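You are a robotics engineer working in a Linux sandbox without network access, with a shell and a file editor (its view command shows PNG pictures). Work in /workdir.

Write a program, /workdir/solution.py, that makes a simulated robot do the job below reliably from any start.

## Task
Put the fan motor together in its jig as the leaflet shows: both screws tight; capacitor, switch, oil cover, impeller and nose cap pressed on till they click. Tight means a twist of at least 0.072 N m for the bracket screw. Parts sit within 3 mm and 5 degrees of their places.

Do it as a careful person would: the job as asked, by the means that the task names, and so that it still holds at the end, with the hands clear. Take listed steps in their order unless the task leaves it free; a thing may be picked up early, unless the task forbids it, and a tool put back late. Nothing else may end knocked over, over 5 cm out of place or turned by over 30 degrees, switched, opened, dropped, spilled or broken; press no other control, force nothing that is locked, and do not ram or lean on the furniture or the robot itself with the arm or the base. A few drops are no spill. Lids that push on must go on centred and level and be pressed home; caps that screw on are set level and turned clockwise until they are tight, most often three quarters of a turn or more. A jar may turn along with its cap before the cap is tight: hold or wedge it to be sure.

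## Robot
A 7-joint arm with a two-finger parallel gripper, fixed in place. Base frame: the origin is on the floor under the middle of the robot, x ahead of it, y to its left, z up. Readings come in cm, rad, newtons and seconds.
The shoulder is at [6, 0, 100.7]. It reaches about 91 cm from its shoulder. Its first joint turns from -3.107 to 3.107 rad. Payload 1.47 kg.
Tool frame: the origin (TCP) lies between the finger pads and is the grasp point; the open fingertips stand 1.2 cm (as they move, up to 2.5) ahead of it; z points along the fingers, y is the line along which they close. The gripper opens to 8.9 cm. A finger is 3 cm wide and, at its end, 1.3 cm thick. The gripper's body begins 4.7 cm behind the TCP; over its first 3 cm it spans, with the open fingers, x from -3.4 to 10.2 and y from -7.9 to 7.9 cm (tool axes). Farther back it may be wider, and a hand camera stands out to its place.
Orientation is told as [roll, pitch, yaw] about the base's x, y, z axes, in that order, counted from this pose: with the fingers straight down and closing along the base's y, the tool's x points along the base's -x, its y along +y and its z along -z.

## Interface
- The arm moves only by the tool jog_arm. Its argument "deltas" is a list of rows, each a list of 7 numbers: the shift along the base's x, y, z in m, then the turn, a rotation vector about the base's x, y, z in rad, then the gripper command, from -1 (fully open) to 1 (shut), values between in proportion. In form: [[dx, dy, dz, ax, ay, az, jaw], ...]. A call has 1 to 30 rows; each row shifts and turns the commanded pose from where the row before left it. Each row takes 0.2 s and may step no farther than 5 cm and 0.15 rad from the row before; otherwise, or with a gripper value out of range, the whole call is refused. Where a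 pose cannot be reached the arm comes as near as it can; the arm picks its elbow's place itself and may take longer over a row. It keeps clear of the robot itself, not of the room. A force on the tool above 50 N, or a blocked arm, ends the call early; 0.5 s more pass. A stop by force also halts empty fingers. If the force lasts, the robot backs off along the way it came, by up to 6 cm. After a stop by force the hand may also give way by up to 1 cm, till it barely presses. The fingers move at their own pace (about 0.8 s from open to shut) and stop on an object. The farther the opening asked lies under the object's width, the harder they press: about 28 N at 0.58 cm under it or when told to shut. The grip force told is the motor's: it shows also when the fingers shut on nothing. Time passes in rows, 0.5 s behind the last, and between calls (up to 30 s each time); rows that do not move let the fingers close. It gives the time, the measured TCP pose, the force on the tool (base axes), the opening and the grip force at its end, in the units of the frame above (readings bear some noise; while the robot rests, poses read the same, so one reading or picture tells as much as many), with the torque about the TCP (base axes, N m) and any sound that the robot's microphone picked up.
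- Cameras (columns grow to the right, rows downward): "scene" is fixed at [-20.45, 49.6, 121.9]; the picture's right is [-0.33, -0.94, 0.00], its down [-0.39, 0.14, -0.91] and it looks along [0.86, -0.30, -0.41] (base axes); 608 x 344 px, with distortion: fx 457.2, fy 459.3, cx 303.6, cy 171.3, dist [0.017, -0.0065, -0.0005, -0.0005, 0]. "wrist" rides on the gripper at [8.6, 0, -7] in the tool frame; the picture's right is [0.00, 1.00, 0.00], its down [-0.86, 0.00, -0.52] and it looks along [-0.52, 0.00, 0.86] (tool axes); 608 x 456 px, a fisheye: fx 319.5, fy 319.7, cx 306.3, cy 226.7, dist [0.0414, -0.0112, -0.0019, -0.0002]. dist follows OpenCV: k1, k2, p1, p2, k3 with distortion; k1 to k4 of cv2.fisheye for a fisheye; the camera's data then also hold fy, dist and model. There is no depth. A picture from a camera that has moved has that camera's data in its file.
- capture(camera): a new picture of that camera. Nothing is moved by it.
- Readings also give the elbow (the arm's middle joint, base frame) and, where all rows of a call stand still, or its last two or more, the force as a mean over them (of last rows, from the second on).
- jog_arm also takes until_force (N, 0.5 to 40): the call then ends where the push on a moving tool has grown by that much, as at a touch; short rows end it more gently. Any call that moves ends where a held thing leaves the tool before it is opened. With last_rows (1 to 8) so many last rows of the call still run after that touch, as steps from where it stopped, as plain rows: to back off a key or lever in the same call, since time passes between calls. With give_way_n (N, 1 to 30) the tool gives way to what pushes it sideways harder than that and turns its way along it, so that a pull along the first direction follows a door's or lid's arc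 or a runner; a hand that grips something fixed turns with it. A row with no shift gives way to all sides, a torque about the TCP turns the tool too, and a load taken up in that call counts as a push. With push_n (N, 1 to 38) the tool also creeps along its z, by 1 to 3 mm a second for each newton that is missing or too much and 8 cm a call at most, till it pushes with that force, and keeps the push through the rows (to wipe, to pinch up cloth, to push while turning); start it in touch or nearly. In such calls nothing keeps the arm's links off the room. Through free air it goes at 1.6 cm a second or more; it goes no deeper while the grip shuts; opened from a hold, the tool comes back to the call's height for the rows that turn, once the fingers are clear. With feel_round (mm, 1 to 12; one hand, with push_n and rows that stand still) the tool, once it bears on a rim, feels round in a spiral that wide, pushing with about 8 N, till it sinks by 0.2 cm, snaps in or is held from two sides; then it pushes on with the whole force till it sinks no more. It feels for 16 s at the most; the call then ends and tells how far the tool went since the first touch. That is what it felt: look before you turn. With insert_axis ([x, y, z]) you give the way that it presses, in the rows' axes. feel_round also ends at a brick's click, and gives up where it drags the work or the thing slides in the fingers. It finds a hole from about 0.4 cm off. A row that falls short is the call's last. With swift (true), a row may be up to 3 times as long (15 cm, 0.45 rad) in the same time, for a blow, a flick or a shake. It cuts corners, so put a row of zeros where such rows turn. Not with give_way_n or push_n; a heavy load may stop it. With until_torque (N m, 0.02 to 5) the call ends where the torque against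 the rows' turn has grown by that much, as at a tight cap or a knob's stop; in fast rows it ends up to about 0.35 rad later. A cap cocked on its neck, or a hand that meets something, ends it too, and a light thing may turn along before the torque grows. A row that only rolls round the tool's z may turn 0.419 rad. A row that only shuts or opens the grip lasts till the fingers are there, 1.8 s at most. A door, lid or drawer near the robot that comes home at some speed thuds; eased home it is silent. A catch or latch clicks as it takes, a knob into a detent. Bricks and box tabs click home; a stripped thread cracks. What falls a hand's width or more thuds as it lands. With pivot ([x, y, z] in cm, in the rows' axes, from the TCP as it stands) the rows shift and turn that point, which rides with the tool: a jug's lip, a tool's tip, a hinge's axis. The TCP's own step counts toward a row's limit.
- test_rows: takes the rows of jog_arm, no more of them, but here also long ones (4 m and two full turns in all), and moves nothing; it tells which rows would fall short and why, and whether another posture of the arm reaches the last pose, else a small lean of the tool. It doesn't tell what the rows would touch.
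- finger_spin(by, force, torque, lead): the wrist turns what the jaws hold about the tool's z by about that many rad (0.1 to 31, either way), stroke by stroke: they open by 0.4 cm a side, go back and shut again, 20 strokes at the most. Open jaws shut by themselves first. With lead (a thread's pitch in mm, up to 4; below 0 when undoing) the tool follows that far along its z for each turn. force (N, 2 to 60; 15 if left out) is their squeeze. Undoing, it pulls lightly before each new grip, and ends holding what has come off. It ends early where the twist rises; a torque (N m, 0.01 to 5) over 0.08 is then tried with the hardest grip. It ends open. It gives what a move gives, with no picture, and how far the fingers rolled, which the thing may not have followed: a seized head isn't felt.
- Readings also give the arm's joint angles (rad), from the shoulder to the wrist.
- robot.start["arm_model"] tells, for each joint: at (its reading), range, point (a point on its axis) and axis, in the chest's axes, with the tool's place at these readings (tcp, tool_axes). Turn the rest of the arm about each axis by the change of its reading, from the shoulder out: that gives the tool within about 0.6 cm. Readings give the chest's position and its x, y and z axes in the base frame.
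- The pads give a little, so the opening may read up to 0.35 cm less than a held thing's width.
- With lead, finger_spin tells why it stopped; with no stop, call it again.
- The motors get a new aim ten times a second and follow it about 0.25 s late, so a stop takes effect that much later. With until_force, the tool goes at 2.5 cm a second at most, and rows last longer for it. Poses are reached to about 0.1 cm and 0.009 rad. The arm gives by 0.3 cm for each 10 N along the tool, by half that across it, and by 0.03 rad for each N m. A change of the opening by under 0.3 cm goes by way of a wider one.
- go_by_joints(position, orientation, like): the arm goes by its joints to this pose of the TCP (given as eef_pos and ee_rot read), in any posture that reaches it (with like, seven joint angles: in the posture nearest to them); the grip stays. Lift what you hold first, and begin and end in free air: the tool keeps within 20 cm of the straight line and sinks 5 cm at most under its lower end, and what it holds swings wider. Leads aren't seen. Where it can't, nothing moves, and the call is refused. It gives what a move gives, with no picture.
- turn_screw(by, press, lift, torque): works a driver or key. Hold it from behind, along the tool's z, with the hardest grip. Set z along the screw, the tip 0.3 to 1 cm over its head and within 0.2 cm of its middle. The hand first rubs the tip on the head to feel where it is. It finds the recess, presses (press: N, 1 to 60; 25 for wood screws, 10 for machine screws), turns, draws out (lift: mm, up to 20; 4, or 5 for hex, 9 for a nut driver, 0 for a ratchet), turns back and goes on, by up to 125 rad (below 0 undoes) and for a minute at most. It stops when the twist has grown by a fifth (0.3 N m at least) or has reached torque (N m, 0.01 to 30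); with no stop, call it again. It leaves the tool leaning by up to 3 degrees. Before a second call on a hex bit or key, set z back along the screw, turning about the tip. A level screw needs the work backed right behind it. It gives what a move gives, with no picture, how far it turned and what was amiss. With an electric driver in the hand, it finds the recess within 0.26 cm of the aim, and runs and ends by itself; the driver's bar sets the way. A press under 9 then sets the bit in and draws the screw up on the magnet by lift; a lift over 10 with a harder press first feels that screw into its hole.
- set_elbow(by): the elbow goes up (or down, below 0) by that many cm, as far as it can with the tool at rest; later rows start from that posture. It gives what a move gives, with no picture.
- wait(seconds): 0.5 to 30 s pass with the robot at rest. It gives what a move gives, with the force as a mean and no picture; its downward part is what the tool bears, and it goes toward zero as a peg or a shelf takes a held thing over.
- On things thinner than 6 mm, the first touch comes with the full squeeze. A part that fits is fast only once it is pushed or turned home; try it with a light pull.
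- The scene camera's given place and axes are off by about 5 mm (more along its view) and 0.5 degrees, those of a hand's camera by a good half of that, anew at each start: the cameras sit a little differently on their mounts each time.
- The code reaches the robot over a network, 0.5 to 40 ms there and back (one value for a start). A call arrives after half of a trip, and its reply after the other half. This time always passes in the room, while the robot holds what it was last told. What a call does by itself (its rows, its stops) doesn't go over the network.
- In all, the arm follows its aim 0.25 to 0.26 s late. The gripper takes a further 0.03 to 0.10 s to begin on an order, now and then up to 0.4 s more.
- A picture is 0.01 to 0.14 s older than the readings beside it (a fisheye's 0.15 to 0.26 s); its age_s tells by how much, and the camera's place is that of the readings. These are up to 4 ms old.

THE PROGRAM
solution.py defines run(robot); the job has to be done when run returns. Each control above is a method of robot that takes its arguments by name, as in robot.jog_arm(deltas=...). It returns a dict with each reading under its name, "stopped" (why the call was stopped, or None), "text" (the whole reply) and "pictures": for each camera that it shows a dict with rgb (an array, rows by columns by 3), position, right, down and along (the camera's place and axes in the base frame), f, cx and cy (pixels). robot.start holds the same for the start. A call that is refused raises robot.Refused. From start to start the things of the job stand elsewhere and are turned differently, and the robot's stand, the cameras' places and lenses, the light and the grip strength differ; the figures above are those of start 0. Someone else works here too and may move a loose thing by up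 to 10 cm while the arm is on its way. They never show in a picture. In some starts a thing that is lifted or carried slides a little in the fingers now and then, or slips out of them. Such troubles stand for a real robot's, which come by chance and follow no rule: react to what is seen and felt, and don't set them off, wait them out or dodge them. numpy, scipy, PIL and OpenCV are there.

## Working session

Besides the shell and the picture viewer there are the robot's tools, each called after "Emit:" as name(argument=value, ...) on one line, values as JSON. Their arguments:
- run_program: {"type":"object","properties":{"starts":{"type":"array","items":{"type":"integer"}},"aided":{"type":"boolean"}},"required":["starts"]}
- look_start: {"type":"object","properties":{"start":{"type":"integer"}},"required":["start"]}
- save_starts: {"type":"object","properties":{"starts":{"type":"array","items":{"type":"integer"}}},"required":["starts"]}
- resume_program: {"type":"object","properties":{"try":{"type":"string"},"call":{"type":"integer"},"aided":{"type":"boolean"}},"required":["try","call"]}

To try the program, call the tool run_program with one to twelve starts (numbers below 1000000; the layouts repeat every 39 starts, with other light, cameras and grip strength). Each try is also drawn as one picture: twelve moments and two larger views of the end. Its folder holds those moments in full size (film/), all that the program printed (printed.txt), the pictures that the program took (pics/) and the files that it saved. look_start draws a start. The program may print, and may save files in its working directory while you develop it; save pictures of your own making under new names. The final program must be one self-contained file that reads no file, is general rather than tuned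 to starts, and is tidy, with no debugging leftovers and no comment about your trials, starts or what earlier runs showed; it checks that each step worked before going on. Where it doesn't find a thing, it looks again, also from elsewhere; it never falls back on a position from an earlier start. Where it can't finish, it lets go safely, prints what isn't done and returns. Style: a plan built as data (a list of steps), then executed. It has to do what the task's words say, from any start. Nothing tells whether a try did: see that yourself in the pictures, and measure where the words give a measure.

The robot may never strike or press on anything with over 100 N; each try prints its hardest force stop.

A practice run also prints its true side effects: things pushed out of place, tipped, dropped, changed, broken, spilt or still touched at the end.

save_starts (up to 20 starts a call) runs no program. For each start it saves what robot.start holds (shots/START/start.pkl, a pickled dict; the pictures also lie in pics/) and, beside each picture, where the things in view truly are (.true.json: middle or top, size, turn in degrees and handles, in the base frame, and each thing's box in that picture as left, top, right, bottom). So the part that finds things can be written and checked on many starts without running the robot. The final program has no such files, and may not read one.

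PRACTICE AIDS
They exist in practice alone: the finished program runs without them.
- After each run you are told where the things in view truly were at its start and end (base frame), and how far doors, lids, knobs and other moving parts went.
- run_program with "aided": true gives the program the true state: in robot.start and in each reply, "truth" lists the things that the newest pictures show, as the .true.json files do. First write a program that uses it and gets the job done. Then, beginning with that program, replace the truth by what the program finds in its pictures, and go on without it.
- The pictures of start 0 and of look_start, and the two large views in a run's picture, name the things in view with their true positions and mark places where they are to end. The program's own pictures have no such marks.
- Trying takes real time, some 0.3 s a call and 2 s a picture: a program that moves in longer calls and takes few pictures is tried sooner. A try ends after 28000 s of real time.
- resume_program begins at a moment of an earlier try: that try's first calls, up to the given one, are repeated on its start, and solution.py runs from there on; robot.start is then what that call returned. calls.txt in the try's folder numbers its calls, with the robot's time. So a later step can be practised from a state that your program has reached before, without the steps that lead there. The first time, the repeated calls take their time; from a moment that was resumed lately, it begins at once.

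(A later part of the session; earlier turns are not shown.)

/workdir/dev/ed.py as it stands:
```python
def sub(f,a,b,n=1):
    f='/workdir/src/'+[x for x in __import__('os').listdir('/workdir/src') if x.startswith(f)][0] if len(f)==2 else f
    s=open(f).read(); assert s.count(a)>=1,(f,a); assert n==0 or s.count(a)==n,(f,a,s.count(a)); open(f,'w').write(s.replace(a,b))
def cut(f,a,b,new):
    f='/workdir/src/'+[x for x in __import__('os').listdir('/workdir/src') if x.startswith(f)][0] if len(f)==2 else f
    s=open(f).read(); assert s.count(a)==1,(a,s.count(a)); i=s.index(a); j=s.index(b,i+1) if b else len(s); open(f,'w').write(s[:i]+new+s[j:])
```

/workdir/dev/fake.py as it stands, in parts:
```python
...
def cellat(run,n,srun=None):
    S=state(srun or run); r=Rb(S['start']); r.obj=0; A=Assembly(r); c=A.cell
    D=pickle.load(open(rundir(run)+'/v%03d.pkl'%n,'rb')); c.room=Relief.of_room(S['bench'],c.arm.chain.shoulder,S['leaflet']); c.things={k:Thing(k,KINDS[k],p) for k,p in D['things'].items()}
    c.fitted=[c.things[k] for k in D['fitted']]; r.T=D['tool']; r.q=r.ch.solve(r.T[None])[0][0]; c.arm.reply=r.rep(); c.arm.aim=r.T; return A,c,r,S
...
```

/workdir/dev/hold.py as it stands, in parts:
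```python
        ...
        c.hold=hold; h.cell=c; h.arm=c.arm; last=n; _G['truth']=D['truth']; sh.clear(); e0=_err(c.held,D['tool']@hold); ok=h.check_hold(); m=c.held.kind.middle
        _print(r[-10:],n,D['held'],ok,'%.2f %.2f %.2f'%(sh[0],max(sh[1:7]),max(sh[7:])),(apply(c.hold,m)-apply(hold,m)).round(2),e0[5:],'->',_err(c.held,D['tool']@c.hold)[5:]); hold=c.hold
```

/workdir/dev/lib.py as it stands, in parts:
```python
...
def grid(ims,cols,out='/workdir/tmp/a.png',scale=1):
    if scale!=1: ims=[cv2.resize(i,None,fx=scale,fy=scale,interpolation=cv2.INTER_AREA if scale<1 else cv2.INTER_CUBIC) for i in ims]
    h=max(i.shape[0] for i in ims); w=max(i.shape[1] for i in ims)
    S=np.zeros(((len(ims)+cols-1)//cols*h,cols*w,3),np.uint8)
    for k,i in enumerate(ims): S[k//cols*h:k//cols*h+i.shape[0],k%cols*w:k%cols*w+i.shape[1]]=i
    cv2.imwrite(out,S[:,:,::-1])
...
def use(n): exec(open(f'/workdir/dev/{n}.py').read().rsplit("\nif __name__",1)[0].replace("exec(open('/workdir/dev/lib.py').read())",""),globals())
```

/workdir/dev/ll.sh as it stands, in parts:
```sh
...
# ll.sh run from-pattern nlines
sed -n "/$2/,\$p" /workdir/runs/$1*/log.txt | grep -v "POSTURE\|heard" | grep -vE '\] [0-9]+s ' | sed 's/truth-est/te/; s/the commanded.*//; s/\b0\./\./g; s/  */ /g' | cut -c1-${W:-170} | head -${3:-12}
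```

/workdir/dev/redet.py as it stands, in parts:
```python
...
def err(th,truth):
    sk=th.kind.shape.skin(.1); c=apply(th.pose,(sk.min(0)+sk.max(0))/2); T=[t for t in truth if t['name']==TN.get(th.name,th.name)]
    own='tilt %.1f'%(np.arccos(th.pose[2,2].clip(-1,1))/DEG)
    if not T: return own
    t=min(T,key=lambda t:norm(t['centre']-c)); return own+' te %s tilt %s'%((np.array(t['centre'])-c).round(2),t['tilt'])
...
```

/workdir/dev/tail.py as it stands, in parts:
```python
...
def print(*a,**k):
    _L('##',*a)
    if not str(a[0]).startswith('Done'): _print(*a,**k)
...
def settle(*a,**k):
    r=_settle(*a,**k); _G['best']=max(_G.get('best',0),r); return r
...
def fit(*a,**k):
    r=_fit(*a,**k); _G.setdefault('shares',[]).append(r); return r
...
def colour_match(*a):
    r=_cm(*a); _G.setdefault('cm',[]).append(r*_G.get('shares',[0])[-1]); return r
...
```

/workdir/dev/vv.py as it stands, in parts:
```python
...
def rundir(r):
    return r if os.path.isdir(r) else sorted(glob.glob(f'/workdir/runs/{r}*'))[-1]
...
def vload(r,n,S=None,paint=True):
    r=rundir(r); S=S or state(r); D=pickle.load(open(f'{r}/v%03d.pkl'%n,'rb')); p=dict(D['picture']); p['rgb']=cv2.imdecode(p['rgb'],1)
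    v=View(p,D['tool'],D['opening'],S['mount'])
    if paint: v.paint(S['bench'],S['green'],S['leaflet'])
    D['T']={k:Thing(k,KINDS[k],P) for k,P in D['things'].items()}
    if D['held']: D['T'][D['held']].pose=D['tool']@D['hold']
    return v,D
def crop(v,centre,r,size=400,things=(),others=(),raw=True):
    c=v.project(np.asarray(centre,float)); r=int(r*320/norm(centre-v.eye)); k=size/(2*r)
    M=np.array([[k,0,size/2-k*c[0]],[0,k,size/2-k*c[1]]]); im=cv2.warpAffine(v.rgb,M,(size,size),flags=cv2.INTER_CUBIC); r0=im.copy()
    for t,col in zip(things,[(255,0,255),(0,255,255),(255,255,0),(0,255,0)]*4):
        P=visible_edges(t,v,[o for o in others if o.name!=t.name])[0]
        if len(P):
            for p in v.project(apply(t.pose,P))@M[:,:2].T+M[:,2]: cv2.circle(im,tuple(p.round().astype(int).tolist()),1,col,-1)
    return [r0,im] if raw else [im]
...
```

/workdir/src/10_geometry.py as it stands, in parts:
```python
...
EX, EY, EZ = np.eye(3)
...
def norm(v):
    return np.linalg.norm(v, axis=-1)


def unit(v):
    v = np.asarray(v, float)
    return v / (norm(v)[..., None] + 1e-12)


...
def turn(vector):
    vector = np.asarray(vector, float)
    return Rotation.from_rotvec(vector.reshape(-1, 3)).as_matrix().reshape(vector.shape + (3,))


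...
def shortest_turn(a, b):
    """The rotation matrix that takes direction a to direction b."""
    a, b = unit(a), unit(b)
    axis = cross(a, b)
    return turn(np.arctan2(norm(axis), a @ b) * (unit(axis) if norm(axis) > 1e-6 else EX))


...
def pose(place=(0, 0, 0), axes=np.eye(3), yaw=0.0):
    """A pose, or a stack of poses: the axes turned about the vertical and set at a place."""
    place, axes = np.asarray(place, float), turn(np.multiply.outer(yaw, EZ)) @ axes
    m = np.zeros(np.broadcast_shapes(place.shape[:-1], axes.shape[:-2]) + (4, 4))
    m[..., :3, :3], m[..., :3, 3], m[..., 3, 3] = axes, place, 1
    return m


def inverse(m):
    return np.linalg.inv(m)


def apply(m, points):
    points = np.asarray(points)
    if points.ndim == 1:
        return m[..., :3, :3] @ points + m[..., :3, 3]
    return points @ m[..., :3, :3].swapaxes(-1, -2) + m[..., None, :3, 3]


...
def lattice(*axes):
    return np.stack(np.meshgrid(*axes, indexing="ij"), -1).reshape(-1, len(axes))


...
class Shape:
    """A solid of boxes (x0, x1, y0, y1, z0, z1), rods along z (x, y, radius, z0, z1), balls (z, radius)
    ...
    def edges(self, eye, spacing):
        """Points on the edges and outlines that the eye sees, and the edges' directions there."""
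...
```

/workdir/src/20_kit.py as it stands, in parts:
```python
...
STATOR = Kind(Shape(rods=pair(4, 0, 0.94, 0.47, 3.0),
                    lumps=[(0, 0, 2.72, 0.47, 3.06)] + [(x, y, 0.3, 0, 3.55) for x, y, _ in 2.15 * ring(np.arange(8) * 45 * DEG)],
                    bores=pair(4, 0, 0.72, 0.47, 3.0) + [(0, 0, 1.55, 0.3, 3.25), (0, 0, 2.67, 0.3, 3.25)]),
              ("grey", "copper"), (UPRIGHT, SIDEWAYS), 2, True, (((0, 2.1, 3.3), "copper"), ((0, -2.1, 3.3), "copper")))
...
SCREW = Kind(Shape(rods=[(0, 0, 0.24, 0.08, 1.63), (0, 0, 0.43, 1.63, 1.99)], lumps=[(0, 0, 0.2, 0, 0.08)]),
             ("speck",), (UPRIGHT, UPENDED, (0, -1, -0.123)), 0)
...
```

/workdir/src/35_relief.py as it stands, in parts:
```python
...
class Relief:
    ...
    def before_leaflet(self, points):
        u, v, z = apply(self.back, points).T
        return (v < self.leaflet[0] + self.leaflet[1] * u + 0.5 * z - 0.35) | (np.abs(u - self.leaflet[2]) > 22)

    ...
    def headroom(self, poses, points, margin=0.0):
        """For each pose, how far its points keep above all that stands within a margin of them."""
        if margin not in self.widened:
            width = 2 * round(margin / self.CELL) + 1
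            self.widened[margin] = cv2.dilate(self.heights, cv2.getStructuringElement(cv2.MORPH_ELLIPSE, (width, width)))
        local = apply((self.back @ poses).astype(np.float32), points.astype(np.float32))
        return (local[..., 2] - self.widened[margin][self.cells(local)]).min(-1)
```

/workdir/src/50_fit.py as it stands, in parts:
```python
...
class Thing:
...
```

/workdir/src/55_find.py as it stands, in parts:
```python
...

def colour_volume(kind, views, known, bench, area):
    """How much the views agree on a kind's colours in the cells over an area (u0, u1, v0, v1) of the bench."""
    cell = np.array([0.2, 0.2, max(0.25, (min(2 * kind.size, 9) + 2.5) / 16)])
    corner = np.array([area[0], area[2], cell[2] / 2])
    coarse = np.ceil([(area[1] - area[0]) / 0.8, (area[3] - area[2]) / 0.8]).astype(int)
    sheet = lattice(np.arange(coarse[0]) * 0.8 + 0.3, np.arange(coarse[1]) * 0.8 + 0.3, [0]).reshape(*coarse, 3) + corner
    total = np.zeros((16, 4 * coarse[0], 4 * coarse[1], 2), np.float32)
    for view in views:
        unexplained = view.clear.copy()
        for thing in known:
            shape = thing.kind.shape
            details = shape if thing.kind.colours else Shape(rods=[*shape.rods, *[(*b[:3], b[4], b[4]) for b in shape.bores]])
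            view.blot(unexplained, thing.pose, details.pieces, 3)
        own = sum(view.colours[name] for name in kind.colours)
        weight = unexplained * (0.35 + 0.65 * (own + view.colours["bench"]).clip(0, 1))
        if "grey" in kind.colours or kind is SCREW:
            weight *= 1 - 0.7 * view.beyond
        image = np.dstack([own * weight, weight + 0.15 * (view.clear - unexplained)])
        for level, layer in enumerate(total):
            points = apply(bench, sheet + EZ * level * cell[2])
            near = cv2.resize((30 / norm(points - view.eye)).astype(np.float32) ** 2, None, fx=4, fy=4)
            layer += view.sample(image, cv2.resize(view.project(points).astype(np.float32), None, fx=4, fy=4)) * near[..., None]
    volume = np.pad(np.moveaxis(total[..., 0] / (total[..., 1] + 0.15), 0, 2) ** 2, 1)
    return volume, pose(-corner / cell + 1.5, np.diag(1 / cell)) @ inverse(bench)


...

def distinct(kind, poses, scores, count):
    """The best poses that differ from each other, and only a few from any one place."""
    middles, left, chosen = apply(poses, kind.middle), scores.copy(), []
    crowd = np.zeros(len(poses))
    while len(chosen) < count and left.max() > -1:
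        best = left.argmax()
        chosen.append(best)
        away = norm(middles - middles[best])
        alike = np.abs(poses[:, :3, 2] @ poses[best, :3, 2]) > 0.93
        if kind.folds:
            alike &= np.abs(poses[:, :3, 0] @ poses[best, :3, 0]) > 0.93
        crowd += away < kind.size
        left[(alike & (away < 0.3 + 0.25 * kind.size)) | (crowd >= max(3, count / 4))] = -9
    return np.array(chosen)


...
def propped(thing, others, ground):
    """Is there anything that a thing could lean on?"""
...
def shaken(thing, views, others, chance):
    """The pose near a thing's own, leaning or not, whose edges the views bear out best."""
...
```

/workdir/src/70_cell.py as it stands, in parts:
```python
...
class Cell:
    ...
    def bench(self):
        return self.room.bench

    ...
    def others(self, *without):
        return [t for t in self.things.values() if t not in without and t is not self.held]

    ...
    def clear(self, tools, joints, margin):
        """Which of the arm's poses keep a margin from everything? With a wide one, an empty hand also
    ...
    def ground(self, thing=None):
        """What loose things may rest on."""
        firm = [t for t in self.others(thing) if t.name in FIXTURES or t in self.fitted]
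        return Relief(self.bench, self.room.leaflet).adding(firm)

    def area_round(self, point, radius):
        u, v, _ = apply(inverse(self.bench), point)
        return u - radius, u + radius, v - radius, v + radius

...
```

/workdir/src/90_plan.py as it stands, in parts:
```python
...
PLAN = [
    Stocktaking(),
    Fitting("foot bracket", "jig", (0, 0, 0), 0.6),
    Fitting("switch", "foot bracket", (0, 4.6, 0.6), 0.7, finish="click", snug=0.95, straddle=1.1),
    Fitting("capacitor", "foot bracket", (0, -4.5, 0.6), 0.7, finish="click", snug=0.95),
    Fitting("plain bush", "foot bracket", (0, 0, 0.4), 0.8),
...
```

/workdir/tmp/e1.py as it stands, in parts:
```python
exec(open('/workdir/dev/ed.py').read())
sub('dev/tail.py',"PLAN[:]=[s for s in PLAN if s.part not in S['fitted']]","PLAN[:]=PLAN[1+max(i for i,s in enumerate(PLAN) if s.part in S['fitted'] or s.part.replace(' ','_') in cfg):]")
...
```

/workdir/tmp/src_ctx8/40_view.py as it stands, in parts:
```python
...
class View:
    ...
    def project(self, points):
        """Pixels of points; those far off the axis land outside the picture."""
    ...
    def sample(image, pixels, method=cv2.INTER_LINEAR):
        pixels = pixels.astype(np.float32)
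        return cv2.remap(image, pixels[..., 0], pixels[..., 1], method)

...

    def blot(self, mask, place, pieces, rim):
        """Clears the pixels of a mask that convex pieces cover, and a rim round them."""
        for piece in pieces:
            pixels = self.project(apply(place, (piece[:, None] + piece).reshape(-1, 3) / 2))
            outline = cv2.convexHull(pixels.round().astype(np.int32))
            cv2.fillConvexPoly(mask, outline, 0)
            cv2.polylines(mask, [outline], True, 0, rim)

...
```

```bash
cd /workdir; cp -r src tmp/src_ctx10; cat > tmp/e.py <<'E'
exec(open('dev/ed.py').read())
cut('55','def colour_volume','def distinct','''def colour_volume(kind, views, known, bench, area, askew):
    """How much the views agree on a kind's colours in the cells over an area (u0, u1, v0, v1) of the bench.
    Known things explain their part of the pictures; if the kind may lie askew on them, only their own colours."""
    cell = np.array([0.2, 0.2, max(0.25, (min(2 * kind.size, 9) + 2.5 + 4 * askew) / 16)])
    corner = np.array([area[0], area[2], cell[2] / 2])
    coarse = np.ceil([(area[1] - area[0]) / 0.8, (area[3] - area[2]) / 0.8]).astype(int)
    sheet = lattice(np.arange(coarse[0]) * 0.8 + 0.3, np.arange(coarse[1]) * 0.8 + 0.3, [0]).reshape(*coarse, 3) + corner
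    total = np.zeros((16, 4 * coarse[0], 4 * coarse[1], 2), np.float32)
    for view in views:
        unexplained = view.apart_from(known)
        own = sum(view.colours[name] * (view.apart_from([t for t in known if name in (*t.kind.colours, "speck")])
                                        if askew else unexplained) for name in kind.colours)
        weight = np.maximum(own, unexplained * (0.35 + 0.65 * (own + view.colours["bench"]).clip(0, 1)))
        if "grey" in kind.colours or kind is SCREW:
            weight *= 1 - 0.7 * view.beyond
        image = np.dstack([own * weight, weight + (0.03 if askew else 0.15) * (view.clear - unexplained)])
        for level, layer in enumerate(total):
            points = apply(bench, sheet + EZ * level * cell[2])
            near = cv2.resize((30 / norm(points - view.eye)).astype(np.float32) ** 2, None, fx=4, fy=4)
            layer += view.sample(image, cv2.resize(view.project(points).astype(np.float32), None, fx=4, fy=4)) * near[..., None]
    volume = np.pad(np.moveaxis(total[..., 0] / (total[..., 1] + 0.15), 0, 2) ** 2, 1)
    return volume, pose(-corner / cell + 1.5, np.diag(1 / cell)) @ inverse(bench)


def likely_poses(kind, volume, to_cells, ground, chance, count, lying):
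    """Poses in which a thing fills a coloured blob of the volume. It lies "as usual", "at rest" in any way, or "askew"."""
    inside, outside = kind.probes
    usual, askew = lying == "as usual", lying == "askew"

    def values(poses, points):
        index = apply((to_cells @ poses).astype(np.float32), points).astype(np.int32)
        return volume[tuple(index[..., i].clip(0, volume.shape[i] - 1) for i in range(3))].mean(1)

    def judged(axes, places):
        poses = pose(places - axes @ kind.middle, axes)
        fall = ground.headroom(poses, inside * 0.9 + kind.middle * 0.1) - 0.04 * kind.size
        poses[:, 2, 3] -= 0 if askew else fall
        scores = (values(poses, inside) - 0.8 * values(poses, outside)) * ground.before_leaflet(apply(poses, kind.middle))
        return poses, scores

    draws = 2500 if usual else 6000
    weights = volume.ravel() ** 3
    cells = np.flatnonzero(weights >= 1e-3 * weights.max())
    weights = weights[cells].astype(float) + 1e-12
    cells = np.transpose(np.unravel_index(chance.choice(cells, draws, p=weights / weights.sum()), volume.shape))
    rests = np.array([shortest_turn(down, -EZ) for down in kind.downs[:1 if usual else None]])
    leans = chance.normal(0, 2 if askew else 0.4, (draws, 3)) * (askew | (chance.random((draws, 1)) < 0.25 * (not usual)))
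    axes = turn(np.outer(chance.uniform(0, 2 * np.pi, draws), EZ) + leans) @ rests[chance.integers(len(rests), size=draws)]
    offsets = (axes @ (chance.choice(inside, draws) - kind.middle)[..., None])[..., 0]
    poses, scores = judged(axes, apply(inverse(to_cells), cells + 0.5) - offsets * chance.random((draws, 1)) ** 0.3)
    for spread, keep in ((1, 60), (0.7, 40), (0.5, 30), (0.3, 20), (0.2, 20)):
        best = distinct(kind, poses, scores, keep)
        poses, scores, brood = poses[best], scores[best], np.repeat(poses[best], 24, 0)
        twists = chance.normal(0, 0.25 * spread, (len(brood), 3))
        twists[::1 if usual else 2, :2] *= askew
        shifts = chance.normal(0, spread * (0.15 + 0.08 * kind.size), (len(brood), 3))
        young, their = judged(turn(twists) @ brood[:, :3, :3], apply(brood, kind.middle) + shifts)
        poses, scores = np.r_[poses, young], np.r_[scores, their]
    best = distinct(kind, poses, scores, count)
    return poses[best][scores[best] > 0.4 * scores.max()]


''')
sub('40','''    def blot(self''','''    def apart_from(self, things):
        """1 where a pixel shows neither the hand nor some things; of a fixture only the metal and the holes count."""
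        mask = self.clear.copy()
        for thing in things:
            shape = thing.kind.shape
            details = shape if thing.kind.colours else Shape(rods=[*shape.rods, *[(*b[:3], b[4], b[4]) for b in shape.bores]])
            self.blot(mask, thing.pose, details.pieces, 3)
        return mask

    def blot(self''')
E
python tmp/e.py; cat > tmp/t64.py <<'E'
exec(open('/workdir/dev/lib.py').read()); use('redet')
run='050_start64'
for ns in ([57,58],[57,58,59,60],[59,60,61]):
    A,c,r,S=cellat(run,ns[-1]); VD=[vload(run,n,S) for n in ns]; views=[v for v,_ in VD]; truth=[t for _,D in VD for t in D['truth']]
    old=c.things['stator']; known=c.others(old); g=c.ground(old); t0=time.time()
    vol,tc=colour_volume(STATOR,views,known,c.bench,c.area_round(old.middle,8),True)
    P=likely_poses(STATOR,vol,tc,g,c.chance,12,'askew'); print(ns,'%.1fs'%(time.time()-t0))
    R=[]
    for p in P:
        t=Thing('stator',STATOR,p); a=err(t,truth); s=settle(t,views,known,g,(6,4,3,2,2,1.5,1,1)); R.append((s,t)); print('  %.2f'%s,a,'->',err(t,truth))
    t=shaken(max(R,key=first)[1],views,known,c.chance); print('shaken %.2f'%settle(t,views,known,g),err(t,truth),'%.1fs'%(time.time()-t0))
grid([im for v in views for im in crop(v,t.middle,8,300,[t],known,raw=False)]+[cv2.resize(np.dstack([(vol.max(2)*255).astype(np.uint8)]*3),(300,300))],4)
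E
python tmp/t64.py
```

```text
[57, 58] 0.4s
  0.04 tilt 91.6 te [-0.91 -0.01  0.94] tilt 59 -> tilt 92.6 te [-0.95  0.06  1.01] tilt 59
  0.07 tilt 69.3 te [-0.97  0.41 -1.46] tilt 59 -> tilt 69.0 te [-0.97  0.48 -1.45] tilt 59
  0.03 tilt 87.9 te [-0.34 -0.78  1.64] tilt 59 -> tilt 86.1 te [-0.54 -0.85  1.6 ] tilt 59
  0.04 tilt 3.8 te [ 0.53 -2.67  4.69] tilt 59 -> tilt 0.0 te [ 0.52 -2.64  4.23] tilt 59
  0.01 tilt 91.5 te [-1.85  0.88 -3.33] tilt 59 -> tilt 91.7 te [-1.77  0.8  -3.34] tilt 59
  0.01 tilt 74.1 te [-2.22  2.41 -5.36] tilt 59 -> tilt 73.9 te [-2.27  2.48 -5.49] tilt 59
  0.02 tilt 13.0 te [0.13 3.29 5.23] tilt 59 -> tilt 22.0 te [0.22 3.12 5.3 ] tilt 59
  0.01 tilt 90.6 te [-1.75  3.18 -5.77] tilt 59 -> tilt 88.7 te [-1.71  3.18 -5.75] tilt 59
  0.02 tilt 49.0 te [ 1.91 -3.34  3.83] tilt 59 -> tilt 52.4 te [ 1.86 -3.23  4.04] tilt 59
  0.02 tilt 59.4 te [0.95 4.56 3.79] tilt 59 -> tilt 61.9 te [0.82 4.53 3.74] tilt 59
  0.03 tilt 140.5 te [ 0.47 -2.45  6.71] tilt 59 -> tilt 141.4 te [ 0.48 -2.54  6.74] tilt 59
shaken 0.07 tilt 77.8 te [-0.83  1.14 -1.22] tilt 59 2.1s
[57, 58, 59, 60] 0.4s
  0.07 tilt 74.1 te [-0.1   0.1  -0.47] tilt 59 -> tilt 73.6 te [-0.15  0.07 -0.49] tilt 59
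  0.03 tilt 101.0 te [-0.84  0.67  1.32] tilt 59 -> tilt 103.3 te [-0.82  0.65  1.31] tilt 59
  0.03 tilt 89.7 te [-0.51  0.76  1.34] tilt 59 -> tilt 89.9 te [-0.51  0.62  1.28] tilt 59
  0.01 tilt 101.1 te [-2.08  3.52 -6.  ] tilt 59 -> tilt 101.3 te [-2.06  3.47 -5.97] tilt 59
  0.05 tilt 11.5 te [0.57 2.23 4.29] tilt 59 -> tilt 0.0 te [0.71 2.23 4.23] tilt 59
  0.01 tilt 48.9 te [-1.89  3.63 -5.86] tilt 59 -> tilt 48.0 te [-1.84  3.6  -5.76] tilt 59
  0.01 tilt 80.9 te [-1.78  2.94 -5.08] tilt 59 -> tilt 82.1 te [-1.81  2.88 -5.13] tilt 59
  0.03 tilt 7.8 te [ 0.66 -2.98  4.84] tilt 59 -> tilt 0.0 te [ 0.77 -3.05  4.22] tilt 59
  0.01 tilt 78.6 te [-2.62 -1.61 -5.16] tilt 59 -> tilt 79.4 te [-2.67 -1.58 -5.27] tilt 59
  0.01 tilt 77.0 te [-1.94 -2.06 -5.09] tilt 59 -> tilt 78.9 te [-2.04 -2.06 -4.96] tilt 59
  0.02 tilt 53.6 te [ 0.46 -4.06  3.17] tilt 59 -> tilt 53.1 te [ 0.5  -4.09  3.27] tilt 59
  0.01 tilt 69.4 te [-2.47 -2.36 -4.66] tilt 59 -> tilt 70.6 te [-2.51 -2.41 -4.65] tilt 59
shaken 0.03 tilt 78.2 te [-0.03  0.26  0.39] tilt 59 3.3s
[59, 60, 61] 0.4s
  0.01 tilt 86.9 te [-2.36  3.83 -5.98] tilt 59 -> tilt 88.6 te [-2.23  3.94 -5.82] tilt 59
  0.07 tilt 87.4 te [-1.04 -0.03  0.36] tilt 59 -> tilt 86.3 te [-1.01  0.06  0.4 ] tilt 59
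  0.03 tilt 19.8 te [1.08 1.96 4.11] tilt 59 -> tilt 20.9 te [1.15 1.91 4.15] tilt 59
  0.02 tilt 61.8 te [-1.97  3.25 -4.98] tilt 59 -> tilt 63.9 te [-2.13  3.22 -4.98] tilt 59
  0.01 tilt 109.5 te [-2.43  3.76 -5.31] tilt 59 -> tilt 109.5 te [-2.35  3.69 -5.16] tilt 59
  0.09 tilt 94.4 te [-0.97  0.22  0.05] tilt 59 -> tilt 95.1 te [-0.97  0.29  0.08] tilt 59
  0.04 tilt 20.7 te [1.2  2.17 4.36] tilt 59 -> tilt 20.1 te [1.21 2.09 4.27] tilt 59
  0.02 tilt 44.5 te [1.28 2.62 4.19] tilt 59 -> tilt 39.1 te [1.32 2.7  4.2 ] tilt 59
  0.02 tilt 140.2 te [ 2.69 -0.51 -3.42] tilt 59 -> tilt 138.6 te [ 2.84 -0.52 -3.46] tilt 59
  0.01 tilt 157.3 te [-0.79  8.14 -7.84] tilt 59 -> tilt 157.1 te [-0.87  8.3  -7.91] tilt 59
  0.03 tilt 172.5 te [ 1.   -2.64  5.18] tilt 59 -> tilt 180.0 te [ 1.09 -2.48  4.23] tilt 59
  0.01 tilt 133.4 te [ 3.46 -0.21 -2.07] tilt 59 -> tilt 129.0 te [ 3.71 -0.   -1.96] tilt 59
shaken 0.03 tilt 103.1 te [-1.75  0.48  0.95] tilt 59 2.3s
```

```bash
cd /workdir; sed -n 1,60p src/40_view.py; sed -n 1,22p src/10_geometry.py; grep -n "    def \|^def \|^class " src/10_geometry.py; sed -n '/def edges/,/^$/p' src/10_geometry.py
```

```text
# ---------------------------------------------------------------- pictures

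class View:
    """A picture, with the camera's pose and the hand that stands in its way."""

    def __init__(self, picture, tool=None, opening=WIDE_OPEN, mount=np.eye(4)):
        self.rgb, self.tool, self.fingers = picture["rgb"], tool, fingers(round(opening, 1))
        self.focal = np.array([picture["f"], picture.get("fy", picture["f"])])
        self.centre = np.array([picture["cx"], picture["cy"]])
        self.lens, self.fisheye = picture.get("dist", np.zeros(5)), picture.get("model") == "fisheye"
        axes = Rotation.from_matrix(np.transpose([picture[k] for k in ("right", "down", "along")])).as_matrix()
        self.nominal = pose(picture["position"], axes) if tool is None else tool @ LENS
        self.pose = self.nominal @ mount

    @property
    def eye(self):
        return self.pose[:3, 3]

    def project(self, points):
        """Pixels of points; those far off the axis land outside the picture."""
        local = (points - self.eye) @ self.pose[:3, :3]
        radius = np.hypot(local[..., 0], local[..., 1]) + 1e-9
        angle, k = np.arctan2(radius, local[..., 2]), self.lens
        if self.fisheye:
            square = angle.clip(0, 1.3) ** 2
            spread = angle * (1 + square * (k[0] + square * (k[1] + square * (k[2] + square * k[3]))))
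        else:
            flat = np.tan(angle.clip(0, 1.0))
            spread = flat * (1 + k[0] * flat ** 2 + k[1] * flat ** 4)
        return local[..., :2] * (spread / radius)[..., None] * self.focal + self.centre

    @staticmethod
    def sample(image, pixels, method=cv2.INTER_LINEAR):
        pixels = pixels.astype(np.float32)
        return cv2.remap(image, pixels[..., 0], pixels[..., 1], method)

    def shows(self, pixels):
        """Which pixels lie in the picture's sharp part, above the gripper's body?"""
        height, width = self.rgb.shape[:2]
        inside = (pixels > 5).all(-1) & (pixels < (width - 6, height * (0.89 if self.fisheye else 0.98))).all(-1)
        return inside & (norm((pixels - self.centre) / self.focal) < 1.08)

    def unhidden(self, points, things):
        """The indices of the points that are in the picture, with neither a finger nor a thing before them."""
        kept = np.flatnonzero(self.shows(self.project(points)) & (points[:, 2] > TABLE - 0.15))
        middle = points.mean(0)
        ray, size = unit(middle - self.eye), norm(points - middle).max()
        screens = [(self.fingers, self.tool)] + [(thing.kind.shape, thing.pose) for thing in things
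                                                 if norm(cross(thing.middle - self.eye, ray)) < thing.kind.size + size]
        for shape, place in screens:
            back = inverse(place)
            kept = kept[~shape.hides(apply(back, points[kept]), apply(back, self.eye))]
        return kept

    @cached_property
    def tones(self):
        """The picture with dark parts and colours brought out, for finding edges."""
        root = np.sqrt(cv2.GaussianBlur(self.rgb.astype(np.float32), (0, 0), 0.6) + 10)
"""Puts the fan motor together in its jig.

Lengths are in cm, angles in rad, and poses are 4 x 4 matrices in the robot's base frame.
"""

from contextlib import contextmanager, suppress
from copy import copy
from dataclasses import dataclass
from functools import cache, cached_property, reduce
from itertools import product
from operator import itemgetter

import cv2
import numpy as np
from scipy.spatial import cKDTree
from scipy.spatial.transform import Rotation

EX, EY, EZ = np.eye(3)
DEG = np.pi / 180
first = itemgetter(0)


23:class Trouble(Exception):
27:class NoWay(Trouble):
31:class Slip(Trouble):
35:class Lost(Trouble):
41:def norm(v):
45:def unit(v):
50:def cross(a, b):
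55:def turn(vector):
60:def turn_between(a, b):
65:def shortest_turn(a, b):
72:def wrap(angle, period=2 * np.pi):
76:def pose(place=(0, 0, 0), axes=np.eye(3), yaw=0.0):
84:def inverse(m):
88:def apply(m, points):
95:def shifted(m, by):
99:def nudged(m, step, about):
105:def between(a, b, shares):
110:def heading(m):
114:def roll_pitch_yaw(axes):
120:def ring(angles):
124:def fractions(length, spacing):
129:def span(a, b, spacing):
133:def lattice(*axes):
137:def mirrored(boxes, axis=0):
145:class Shape:
149:    def __init__(self, boxes=(), rods=(), bores=(), lumps=(), balls=(), sheets=()):
154:    def distance(self, points):
164:    def hides(self, points, eye):
189:    def creases(self, spacing):
210:    def _joined(found):
213:    def edges(self, eye, spacing):
233:    def skin(self, spacing):
235:        def circle(radius, x, y, z):
257:    def pieces(self):
    def edges(self, eye, spacing):
        """Points on the edges and outlines that the eye sees, and the edges' directions there."""
        found = [self.creases(spacing)]
        for x, y, radius, z0, z1 in self.crisp:
            towards = np.arctan2(eye[1] - y, eye[0] - x)
            half = np.arccos(min(1, radius / (np.hypot(eye[0] - x, eye[1] - y) + 1e-9)))
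            heights = z0 + (z1 - z0) * fractions(z1 - z0, spacing)
            found += [(out * radius + (x, y, 0) + heights[:, None] * EZ, EZ, out)
                      for out in ring(towards + np.array([-half, half]))]
        for z, radius in self.balls:
            ray = eye - z * EZ
            sine = min(1, radius / norm(ray))
            round_it = ring(2 * np.pi * fractions(2 * np.pi * radius, spacing)) @ shortest_turn(EZ, ray).T
            out = round_it * np.sqrt(1 - sine ** 2) + unit(ray) * sine
            found.append((out * radius + z * EZ, cross(unit(ray), round_it), out))
        points, tangents, out = self._joined(found)
        seen = ~self.hides(points + 0.02 * out, eye)
        return points[seen], tangents[seen], out[seen]
```

```bash
cd /workdir; cat > tmp/askew.py <<'E'
SIGHTS = Rotation.random(400, 0).apply(EZ)
@cache
def outlines(kind):
    chance=np.random.default_rng(0); found=[]
    for s in SIGHTS:
        p,t,_=kind.shape.edges(kind.middle+22*s, 0.2 if kind.size>2 else .12)
        i=np.linspace(0,len(p)-1,64).astype(int)
        found.append(np.r_[p[i],p[i]+.05*t[i]])
    return np.array(found,np.float32)
def grain(view,blur):
    key=('g',blur)
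    if key not in view.__dict__:
        gx,gy=(cv2.Sobel(view.tones,cv2.CV_32F,*d)/8 for d in ((1,0),(0,1)))
        g=np.dstack([(gx*gx-gy*gy).sum(-1),2*(gx*gy).sum(-1)])
        g=g/(norm(g)[...,None]+.25**2)*view.clear[...,None]
        view.__dict__[key]=cv2.GaussianBlur(g,(0,0),blur)*np.sqrt(blur)
    return view.__dict__[key]
def edge_match(kind,poses,views,blur):
    total=0
    for view in views:
        eye=((view.eye-apply(poses,kind.middle))[:,None]@poses[:,:3,:3])[:,0]
        pts=outlines(kind)[(eye@SIGHTS.T).argmax(1)]
        px=view.project(pts@poses[:,:3,:3].swapaxes(1,2)+poses[:,None,:3,3])
        tx,ty=np.moveaxis(unit(px[:,64:]-px[:,:64]),-1,0)
        g=view.sample(grain(view,blur),px[:,:64])
        total+=(g[...,0]*(ty*ty-tx*tx)-g[...,1]*2*tx*ty).mean(1)
    return total/len(views)
def askew_poses(kind,views,volume,to_cells,ground,chance,count,N=20000,W=1.):
    inside,outside=kind.probes
    def values(poses, points):
        index = apply((to_cells @ poses).astype(np.float32), points).astype(np.int32)
        return volume[tuple(index[..., i].clip(0, volume.shape[i] - 1) for i in range(3))].mean(1)
    weights = volume.ravel() ** 3
    cells = np.flatnonzero(weights >= 1e-3 * weights.max())
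    weights = weights[cells].astype(float) + 1e-12
    cells = np.transpose(np.unravel_index(chance.choice(cells, N, p=weights / weights.sum()), volume.shape))
    axes=Rotation.random(N,chance).as_matrix()
    offsets = (axes @ (chance.choice(inside, N) - kind.middle)[..., None])[..., 0]
    mids=apply(inverse(to_cells), cells + 0.5) - offsets * chance.random((N, 1)) ** 0.3
    for spread,keep,blur in ((1,200,0),(1,200,8),(.8,150,6),(.6,100,4),(.45,80,3),(.3,60,2),(.2,40,2),(.12,30,1),(.1,count,1)):
        poses=pose(mids-axes@kind.middle,axes)
        col=values(poses,inside)-.8*values(poses,outside)
        sunk=ground.headroom(poses,inside*.8+kind.middle*.2)
        scores=col+sunk.clip(None,0)*.1
        if blur: scores=scores+W*edge_match(kind,poses,views,blur)
        best=distinct(kind,poses,scores,keep); poses,scores=poses[best],scores[best]
        brood=np.repeat(poses,30,0); amount=spread*(np.arange(len(brood))%30>0)[:,None]*chance.random((len(brood),1))**.5
        axes=turn(chance.normal(0,.3,(len(brood),3))*amount)@brood[:,:3,:3]; mids=apply(brood,kind.middle)+chance.normal(0,.15+.08*kind.size,(len(brood),3))*amount
    return poses,scores
E
cat > tmp/t64.py <<'E'
exec(open('/workdir/dev/lib.py').read()); use('redet'); exec(open('tmp/askew.py').read())
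run='050_start64'
for ns in ([57,58],[57,58,59,60],[59,60,61]):
    A,c,r,S=cellat(run,ns[-1]); VD=[vload(run,n,S) for n in ns]; views=[v for v,_ in VD]; truth=[t for _,D in VD for t in D['truth']]
    old=c.things['stator']; known=c.others(old); g=c.ground(old); t0=time.time()
    vol,tc=colour_volume(STATOR,views,known,c.bench,c.area_round(old.middle,8),True)
    P,sc=askew_poses(STATOR,views,vol,tc,g,c.chance,4); print(ns,'%.1fs'%(time.time()-t0))
    R=[]
    for p,s0 in zip(P,sc):
        t=Thing('stator',STATOR,p); a=err(t,truth); s=settle(t,views,known,g); R.append((s,t)); print('  %.2f %.2f %.2f'%(s0,edge_match(STATOR,p[None],views,1)[0],s),a,'->',err(t,truth))
t=max(R,key=first)[1]
grid([im for v in views for im in crop(v,t.middle,8,300,[t],known,raw=False)]+[cv2.resize(np.dstack([(vol.max(2)*255).astype(np.uint8)]*3),(300,300))],4)
E
python tmp/t64.py
```

```text
[57, 58] 2.7s
  0.55 0.31 0.07 tilt 104.1 te [-2.36  0.42 -3.07] tilt 59 -> tilt 103.5 te [-2.38  0.44 -3.15] tilt 59
  0.52 0.29 0.08 tilt 59.9 te [-0.12  2.09 -0.78] tilt 59 -> tilt 59.1 te [-0.11  2.14 -0.77] tilt 59
  0.50 0.25 0.07 tilt 77.3 te [-1.1   0.28 -1.34] tilt 59 -> tilt 78.1 te [-1.07  0.32 -1.44] tilt 59
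  0.43 0.29 0.06 tilt 101.4 te [ 0.03 -3.48  0.71] tilt 59 -> tilt 101.8 te [ 0.04 -3.38  0.78] tilt 59
[57, 58, 59, 60] 3.8s
  0.61 0.44 0.16 tilt 58.3 te [ 0.01  0.1  -0.07] tilt 59 -> tilt 58.2 te [0.   0.03 0.02] tilt 59
  0.46 0.22 0.10 tilt 36.6 te [-0.76  0.22 -0.04] tilt 59 -> tilt 37.6 te [-0.73  0.26  0.04] tilt 59
  0.46 0.16 0.07 tilt 71.2 te [-0.48  0.63 -0.7 ] tilt 59 -> tilt 71.8 te [-0.47  0.59 -0.57] tilt 59
  0.39 0.05 0.01 tilt 126.2 te [-1.83  3.61 -6.17] tilt 59 -> tilt 125.9 te [-1.9   3.58 -6.21] tilt 59
[59, 60, 61] 3.0s
  0.45 0.12 0.02 tilt 119.1 te [-1.78  2.64 -4.41] tilt 59 -> tilt 119.1 te [-1.84  2.62 -4.37] tilt 59
  0.44 0.20 0.08 tilt 113.7 te [-1.96  0.31 -0.83] tilt 59 -> tilt 114.8 te [-1.96  0.27 -0.79] tilt 59
  0.44 0.22 0.07 tilt 49.0 te [ 0.59  0.94 -0.7 ] tilt 59 -> tilt 48.3 te [ 0.58  0.92 -0.7 ] tilt 59
  0.42 0.11 0.01 tilt 113.3 te [-2.83  4.36 -5.74] tilt 59 -> tilt 113.9 te [-2.89  4.36 -5.77] tilt 59
```

```bash
cd /workdir; cat > tmp/t64b.py <<'E'
exec(open('/workdir/dev/lib.py').read()); use('redet'); exec(open('tmp/askew.py').read())
run='050_start64'; true=None
for ns in ([57,58,59,60],[57,58],[59,60,61]):
    A,c,r,S=cellat(run,ns[-1]); VD=[vload(run,n,S) for n in ns]; views=[v for v,_ in VD]; truth=[t for _,D in VD for t in D['truth']]
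    old=c.things['stator']; known=c.others(old); g=c.ground(old); t0=time.time()
    vol,tc=colour_volume(STATOR,views,known,c.bench,c.area_round(old.middle,8),True)
    if true is None:
        P,sc=askew_poses(STATOR,views,vol,tc,g,c.chance,4); t=Thing('stator',STATOR,P[0]); settle(t,views,known,g); true=t.pose; pickle.dump(true,open('tmp/true64.pkl','wb')); V4=views
    t=Thing('stator',STATOR,true); ins,out=STATOR.probes
    def values(poses, points):
        index = apply((tc @ poses).astype(np.float32), points).astype(np.int32)
        return vol[tuple(index[..., i].clip(0, vol.shape[i] - 1) for i in range(3))].mean(1)
    print(ns,'col %.2f %.2f'%(values(true[None],ins)[0],values(true[None],out)[0]),'sunk',g.headroom(true,ins*.8+STATOR.middle*.2),[round(edge_match(STATOR,true[None],views,b)[0],2) for b in (8,6,4,3,2,1)],'share %.2f cm %.2f'%(fit([t],views,known,(.1,)*6),colour_match(t,views,known)),'settle %.2f'%settle(t,views,known,g),propped(t,known,g))
t=Thing('stator',STATOR,true)
grid([im for v in V4 for im in crop(v,t.middle,8,300,[t],known,raw=False)]+[crop(type('V',(),dict(project=v.project,eye=v.eye,rgb=np.dstack([v.colours['copper']*255,v.colours['grey']*255,v.colours['wood']*255]).astype(np.uint8)))(),t.middle,8,300)[0] for v in V4],4)
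E
python tmp/t64b.py
```

```text
[57, 58, 59, 60] col 0.41 0.33 sunk 1.0939741 [np.float64(0.36), np.float64(0.43), np.float64(0.52), np.float64(0.56), np.float64(0.56), np.float64(0.48)] share 0.42 cm 0.48 settle 0.18 True
[57, 58] col 0.35 0.29 sunk 1.0939741 [np.float64(0.4), np.float64(0.48), np.float64(0.58), np.float64(0.61), np.float64(0.61), np.float64(0.51)] share 0.40 cm 0.47 settle 0.17 True
[59, 60, 61] col 0.37 0.34 sunk 1.0939741 [np.float64(0.29), np.float64(0.36), np.float64(0.42), np.float64(0.43), np.float64(0.41), np.float64(0.32)] share 0.40 cm 0.41 settle 0.14 True
```

View /workdir/tmp/a.png

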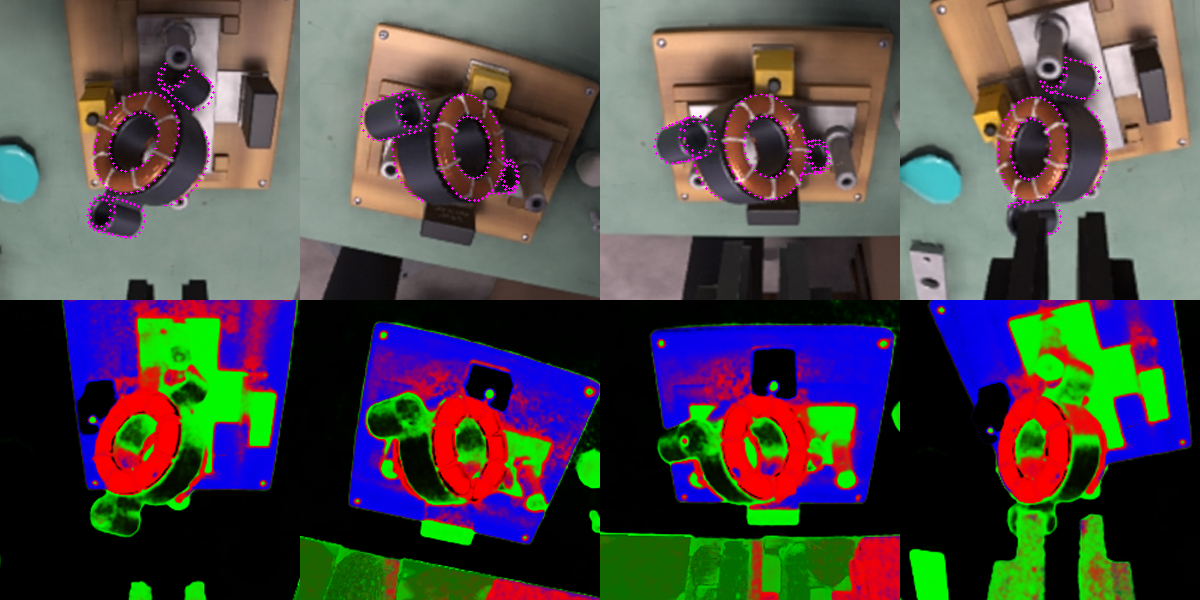

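```bash
cd /workdir; cat >> tmp/askew.py <<'E'
def askew_poses(kind,views,volume,to_cells,ground,chance,count,N=30000,W=.5):
    inside,outside=kind.probes
    def values(poses, points):
        index = apply((to_cells @ poses).astype(np.float32), points).astype(np.int32)
        return volume[tuple(index[..., i].clip(0, volume.shape[i] - 1) for i in range(3))].mean(1)
    weights = volume.ravel() ** 3
    cells = np.flatnonzero(weights >= 1e-3 * weights.max())
    weights = weights[cells].astype(float) + 1e-12
    cells = np.transpose(np.unravel_index(chance.choice(cells, N, p=weights / weights.sum()), volume.shape))
    axes=Rotation.random(N,chance).as_matrix()
    offsets = (axes @ (chance.choice(inside, N) - kind.middle)[..., None])[..., 0]
    mids=apply(inverse(to_cells), cells + 0.5) - offsets * chance.random((N, 1)) ** 0.3
    for spread,keep,blur in SCHED:
        poses=pose(mids-axes@kind.middle,axes)
        scores=values(poses,inside[:50])-.5*values(poses,outside[:50])
        scores=W*scores+ground.headroom(poses,inside[:50]*.8+kind.middle*.2).clip(None,0)*.1
        if blur: scores=scores+edge_match(kind,poses,views,max(1,round(blur*min(1,.3+kind.size/6))))
        if keep>100: best=np.argsort(-scores)[:keep]
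        else: best=distinct(kind,poses,scores,keep)
        poses,scores=poses[best],scores[best]
        k=max(2,6000//max(keep,200))
        brood=np.repeat(poses,k,0); amount=spread*(np.arange(len(brood))%k>0)[:,None]*chance.random((len(brood),1))**.5
        axes=turn(chance.normal(0,.3,(len(brood),3))*amount)@brood[:,:3,:3]; mids=apply(brood,kind.middle)+chance.normal(0,.15+.08*kind.size,(len(brood),3))*amount
    return poses[:count],scores[:count]
SCHED=((1,3000,0),(1.2,1500,8),(1,1000,8),(1,700,8),(.8,500,6),(.7,400,6),(.6,300,4),(.45,200,4),(.3,100,3),(.2,40,2),(.12,30,2),(.1,10,2))
E
cat > tmp/t64.py <<'E'
exec(open('/workdir/dev/lib.py').read()); use('redet'); exec(open('tmp/askew.py').read())
run='050_start64'
for ns in ([57,58],[57,58,59,60],[59,60,61],[61,63],[58,61,63,65]):
    A,c,r,S=cellat(run,ns[-1]); VD=[vload(run,n,S) for n in ns]; views=[v for v,_ in VD]; truth=[t for _,D in VD for t in D['truth']]
    old=c.things['stator']; known=c.others(old); g=c.ground(old); t0=time.time()
    vol,tc=colour_volume(STATOR,views,known,c.bench,c.area_round(old.middle,8),True)
    for k in range(3):
        P,sc=askew_poses(STATOR,views,vol,tc,g,c.chance,1)
        t=Thing('stator',STATOR,P[0]); s=settle(t,views,known,g); print(ns,'%.1fs'%(time.time()-t0),'  %.2f %.2f %.2f'%(sc[0],edge_match(STATOR,t.pose[None],views,2)[0],s),err(t,truth))
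E
python tmp/t64.py
```

```text
[57, 58] 6.1s   0.72 0.62 0.16 tilt 57.9 te [0.02 0.04 0.01] tilt 59
[57, 58] 9.3s   0.72 0.62 0.16 tilt 57.7 te [0.01 0.03 0.02] tilt 59
[57, 58] 12.4s   0.72 0.59 0.17 tilt 57.1 te [-0.02  0.04  0.09] tilt 59
[57, 58, 59, 60] 5.7s   0.69 0.54 0.11 tilt 125.6 te [-0.01  0.03  0.06] tilt 59
[57, 58, 59, 60] 10.2s   0.69 0.56 0.18 tilt 57.5 te [-0.02  0.04  0.06] tilt 59
[57, 58, 59, 60] 14.5s   0.71 0.56 0.12 tilt 122.7 te [-0.01  0.01  0.05] tilt 59
[59, 60, 61] 4.1s   0.60 0.46 0.12 tilt 124.8 te [0.03 0.04 0.13] tilt 59
[59, 60, 61] 7.7s   0.58 0.44 0.09 tilt 127.3 te [-0.1   0.    0.03] tilt 59
[59, 60, 61] 10.9s   0.59 0.47 0.12 tilt 125.6 te [0.   0.02 0.07] tilt 59
[61, 63] 2.0s   0.53 0.43 0.01 tilt 14.8 te [ 6.11 -3.95 -7.43] tilt 59
[61, 63] 3.8s   0.52 0.43 0.01 tilt 13.4 te [ 6.15 -3.78 -7.39] tilt 59
[61, 63] 5.3s   0.53 0.38 0.02 tilt 96.8 te [ 6.14  1.74 -1.85] tilt 59
[58, 61, 63, 65] 3.5s   0.49 0.39 0.13 tilt 59.9 te [-0.04 -0.09 -0.32] tilt 59
[58, 61, 63, 65] 6.5s   0.47 0.37 0.11 tilt 62.7 te [ 0.01 -0.1  -0.36] tilt 59
[58, 61, 63, 65] 10.1s   0.46 0.37 0.12 tilt 61.7 te [ 0.05 -0.05 -0.32] tilt 59
```

```bash
cd /workdir; cat > tmp/tgen.py <<'E'
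exec(open('/workdir/dev/lib.py').read()); use('redet'); exec(open('tmp/askew.py').read())
import re
run=sys.argv[1]; L=open(rundir(run)+'/log.txt').read()
ex=re.findall(r'examine (.+?) v(\d+) True',L); ins=re.findall(r'inspect v(\d+) (.+?) True',L)
seen=set()
def go(name,ns,centre,tag):
    A,c,r,S=cellat(run,ns[-1]); VD=[vload(run,n,S) for n in ns]; views=[v for v,_ in VD]; truth=[t for _,D in VD for t in D['truth']]
    old=c.things[name]; known=c.others(old); g=c.ground(old); kind=old.kind
    vol,tc=colour_volume(kind,views,known,c.bench,c.area_round(old.middle if centre is None else c.bench[:3,3],kind.size+4),True)
    P,sc=askew_poses(kind,views,vol,tc,g,c.chance,3); out=[]
    for p in P:
        t=Thing(name,kind,p); s=settle(t,views,known,g); e=edge_match(kind,t.pose[None],views,2)[0]; cm=colour_match(t,views,known)
        out.append((e*cm**.5,'e %.2f cm %.2f s %.2f'%(e,cm,s),err(t,truth) if centre is None else ''))
    print(tag,name,'%.2f %s %s'%max(out),flush=True)
for name,n in ex:
    if name not in seen: seen.add(name); go(name,[int(n)-1,int(n)],None,'+')
names=[s.part for s in PLAN if isinstance(s,Fitting)]; I={nm:int(n) for n,nm in ins}
for a,b in zip(names,names[1:]):
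    if a in I: go(b,[I[a]-1,I[a]],1,'-')
E
nproc; (python tmp/tgen.py 050_start68 > tmp/g1.txt & python tmp/tgen.py 050_start71 > tmp/g2.txt; wait); paste -d'\n' tmp/g1.txt tmp/g2.txt
```

```text
2
+ foot bracket 0.62 e 0.68 cm 0.82 s 0.52 tilt 0.0 te [-0.13 -0.04  0.01] tilt 0
+ foot bracket 0.39 e 0.57 cm 0.48 s 0.21 tilt 0.0 te [ 0.03 -0.07  0.01] tilt 0
+ switch 0.49 e 0.59 cm 0.68 s 0.18 tilt 19.1 te [-0.14  0.13 -0.32] tilt 90
+ switch 0.50 e 0.54 cm 0.87 s 0.52 tilt 90.0 te [-0.01 -0.02 -0.05] tilt 90
+ capacitor 0.40 e 0.48 cm 0.71 s 0.28 tilt 58.9 te [-0.54  0.47  0.12] tilt 101
+ capacitor 0.46 e 0.54 cm 0.74 s 0.35 tilt 90.0 te [-0.01  0.02 -0.01] tilt 90
+ plain bush 0.93 e 0.97 cm 0.92 s 0.61 tilt 180.0 te [-0.04 -0.05  0.  ] tilt 0
+ plain bush 1.04 e 1.07 cm 0.94 s 0.75 tilt 180.0 te [-0.05  0.01 -0.  ] tilt 0
+ stator 0.59 e 0.68 cm 0.76 s 0.34 tilt 0.0 te [0.06 0.02 0.02] tilt 0
+ stator 0.67 e 0.79 cm 0.71 s 0.33 tilt 0.0 te [0.   0.06 0.02] tilt 0
+ rotor 0.49 e 0.64 cm 0.59 s 0.33 tilt 0.0 te [-0.05  0.03  0.  ] tilt 0
+ rotor 0.59 e 0.69 cm 0.72 s 0.40 tilt 0.0 te [ 0.03 -0.01  0.  ] tilt 0
+ spacer 1.05 e 1.06 cm 0.99 s 0.57 tilt 180.0 te [-0.07  0.   -0.01] tilt 0
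+ spacer 0.85 e 0.87 cm 0.97 s 0.52 tilt 0.0 te [-0.06 -0.   -0.01] tilt 0
+ top bracket 0.78 e 0.82 cm 0.92 s 0.49 tilt 0.0
+ top bracket 0.72 e 0.78 cm 0.85 s 0.20 tilt 164.6 te [ 0.07  0.21 -0.58] tilt 0
+ first screw 0.46 e 0.53 cm 0.76 s 0.39 tilt 0.0 te [ 0.03 -0.02  0.01] tilt 0
+ first screw 0.36 e 0.53 cm 0.45 s 0.22 tilt 0.0 te [ 0.01 -0.01  0.01] tilt 0
+ second screw 0.43 e 0.52 cm 0.71 s 0.32 tilt 0.0 te [-0.04 -0.07  0.01] tilt 0
+ second screw 0.57 e 0.72 cm 0.62 s 0.35 tilt 0.0 te [-0.   -0.01  0.01] tilt 0
+ flanged bush 0.94 e 0.98 cm 0.93 s 0.49 tilt 0.0 te [-0.    0.02 -0.05] tilt 0
+ flanged bush 1.03 e 1.07 cm 0.94 s 0.41 tilt 0.0 te [ 0.04 -0.01 -0.06] tilt 0
+ oil cover 0.88 e 0.94 cm 0.88 s 0.49 tilt 0.0 te [ 0.02 -0.02 -0.01] tilt 0
+ oil cover 0.93 e 1.02 cm 0.83 s 0.48 tilt 0.0 te [ 0.    0.06 -0.01] tilt 0
+ impeller 0.93 e 1.00 cm 0.86 s 0.58 tilt 0.0 te [0.02 0.03 0.01] tilt 0
+ impeller 0.95 e 0.99 cm 0.92 s 0.58 tilt 0.0 te [0.07 0.01 0.01] tilt 0
+ nose cap 0.68 e 0.78 cm 0.77 s 0.41 tilt 0.0 te [-0.02  0.05 -0.07] tilt 0
+ nose cap 0.71 e 0.76 cm 0.87 s 0.49 tilt 0.0 te [-0.01  0.05 -0.07] tilt 0
- switch 0.27 e 0.46 cm 0.35 s 0.09 
- switch 0.32 e 0.51 cm 0.39 s 0.11 
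- capacitor 0.20 e 0.40 cm 0.25 s 0.02 
- capacitor 0.26 e 0.55 cm 0.21 s 0.02 
- plain bush 0.18 e 0.44 cm 0.17 s 0.02 
- plain bush 0.28 e 0.44 cm 0.39 s 0.05 
- stator 0.28 e 0.43 cm 0.41 s 0.03 
- stator 0.25 e 0.43 cm 0.34 s 0.01 
- rotor 0.28 e 0.43 cm 0.44 s 0.29 
- rotor 0.56 e 0.67 cm 0.70 s 0.42 
- spacer 0.08 e 0.59 cm 0.02 s 0.01 
- spacer 0.13 e 0.58 cm 0.05 s 0.00 
- top bracket 0.08 e 0.47 cm 0.03 s 0.00 
- top bracket 0.29 e 0.57 cm 0.25 s 0.04 
- first screw 0.24 e 0.45 cm 0.28 s 0.02 
- first screw 0.27 e 0.44 cm 0.37 s 0.03 
- second screw 0.22 e 0.38 cm 0.33 s 0.02 
- second screw 0.41 e 0.54 cm 0.57 s 0.03 
- flanged bush 0.10 e 0.48 cm 0.05 s 0.01 
- flanged bush 0.28 e 0.61 cm 0.21 s 0.01 
- oil cover 0.01 e 0.33 cm 0.00 s 0.00 
- oil cover 0.02 e 0.60 cm 0.00 s 0.00 
- impeller 0.01 e 0.48 cm 0.00 s 0.00 
- impeller 0.19 e 0.41 cm 0.22 s 0.03 
- nose cap 0.12 e 0.42 cm 0.08 s 0.01 
- nose cap 0.24 e 0.46 cm 0.27 s 0.02 
```

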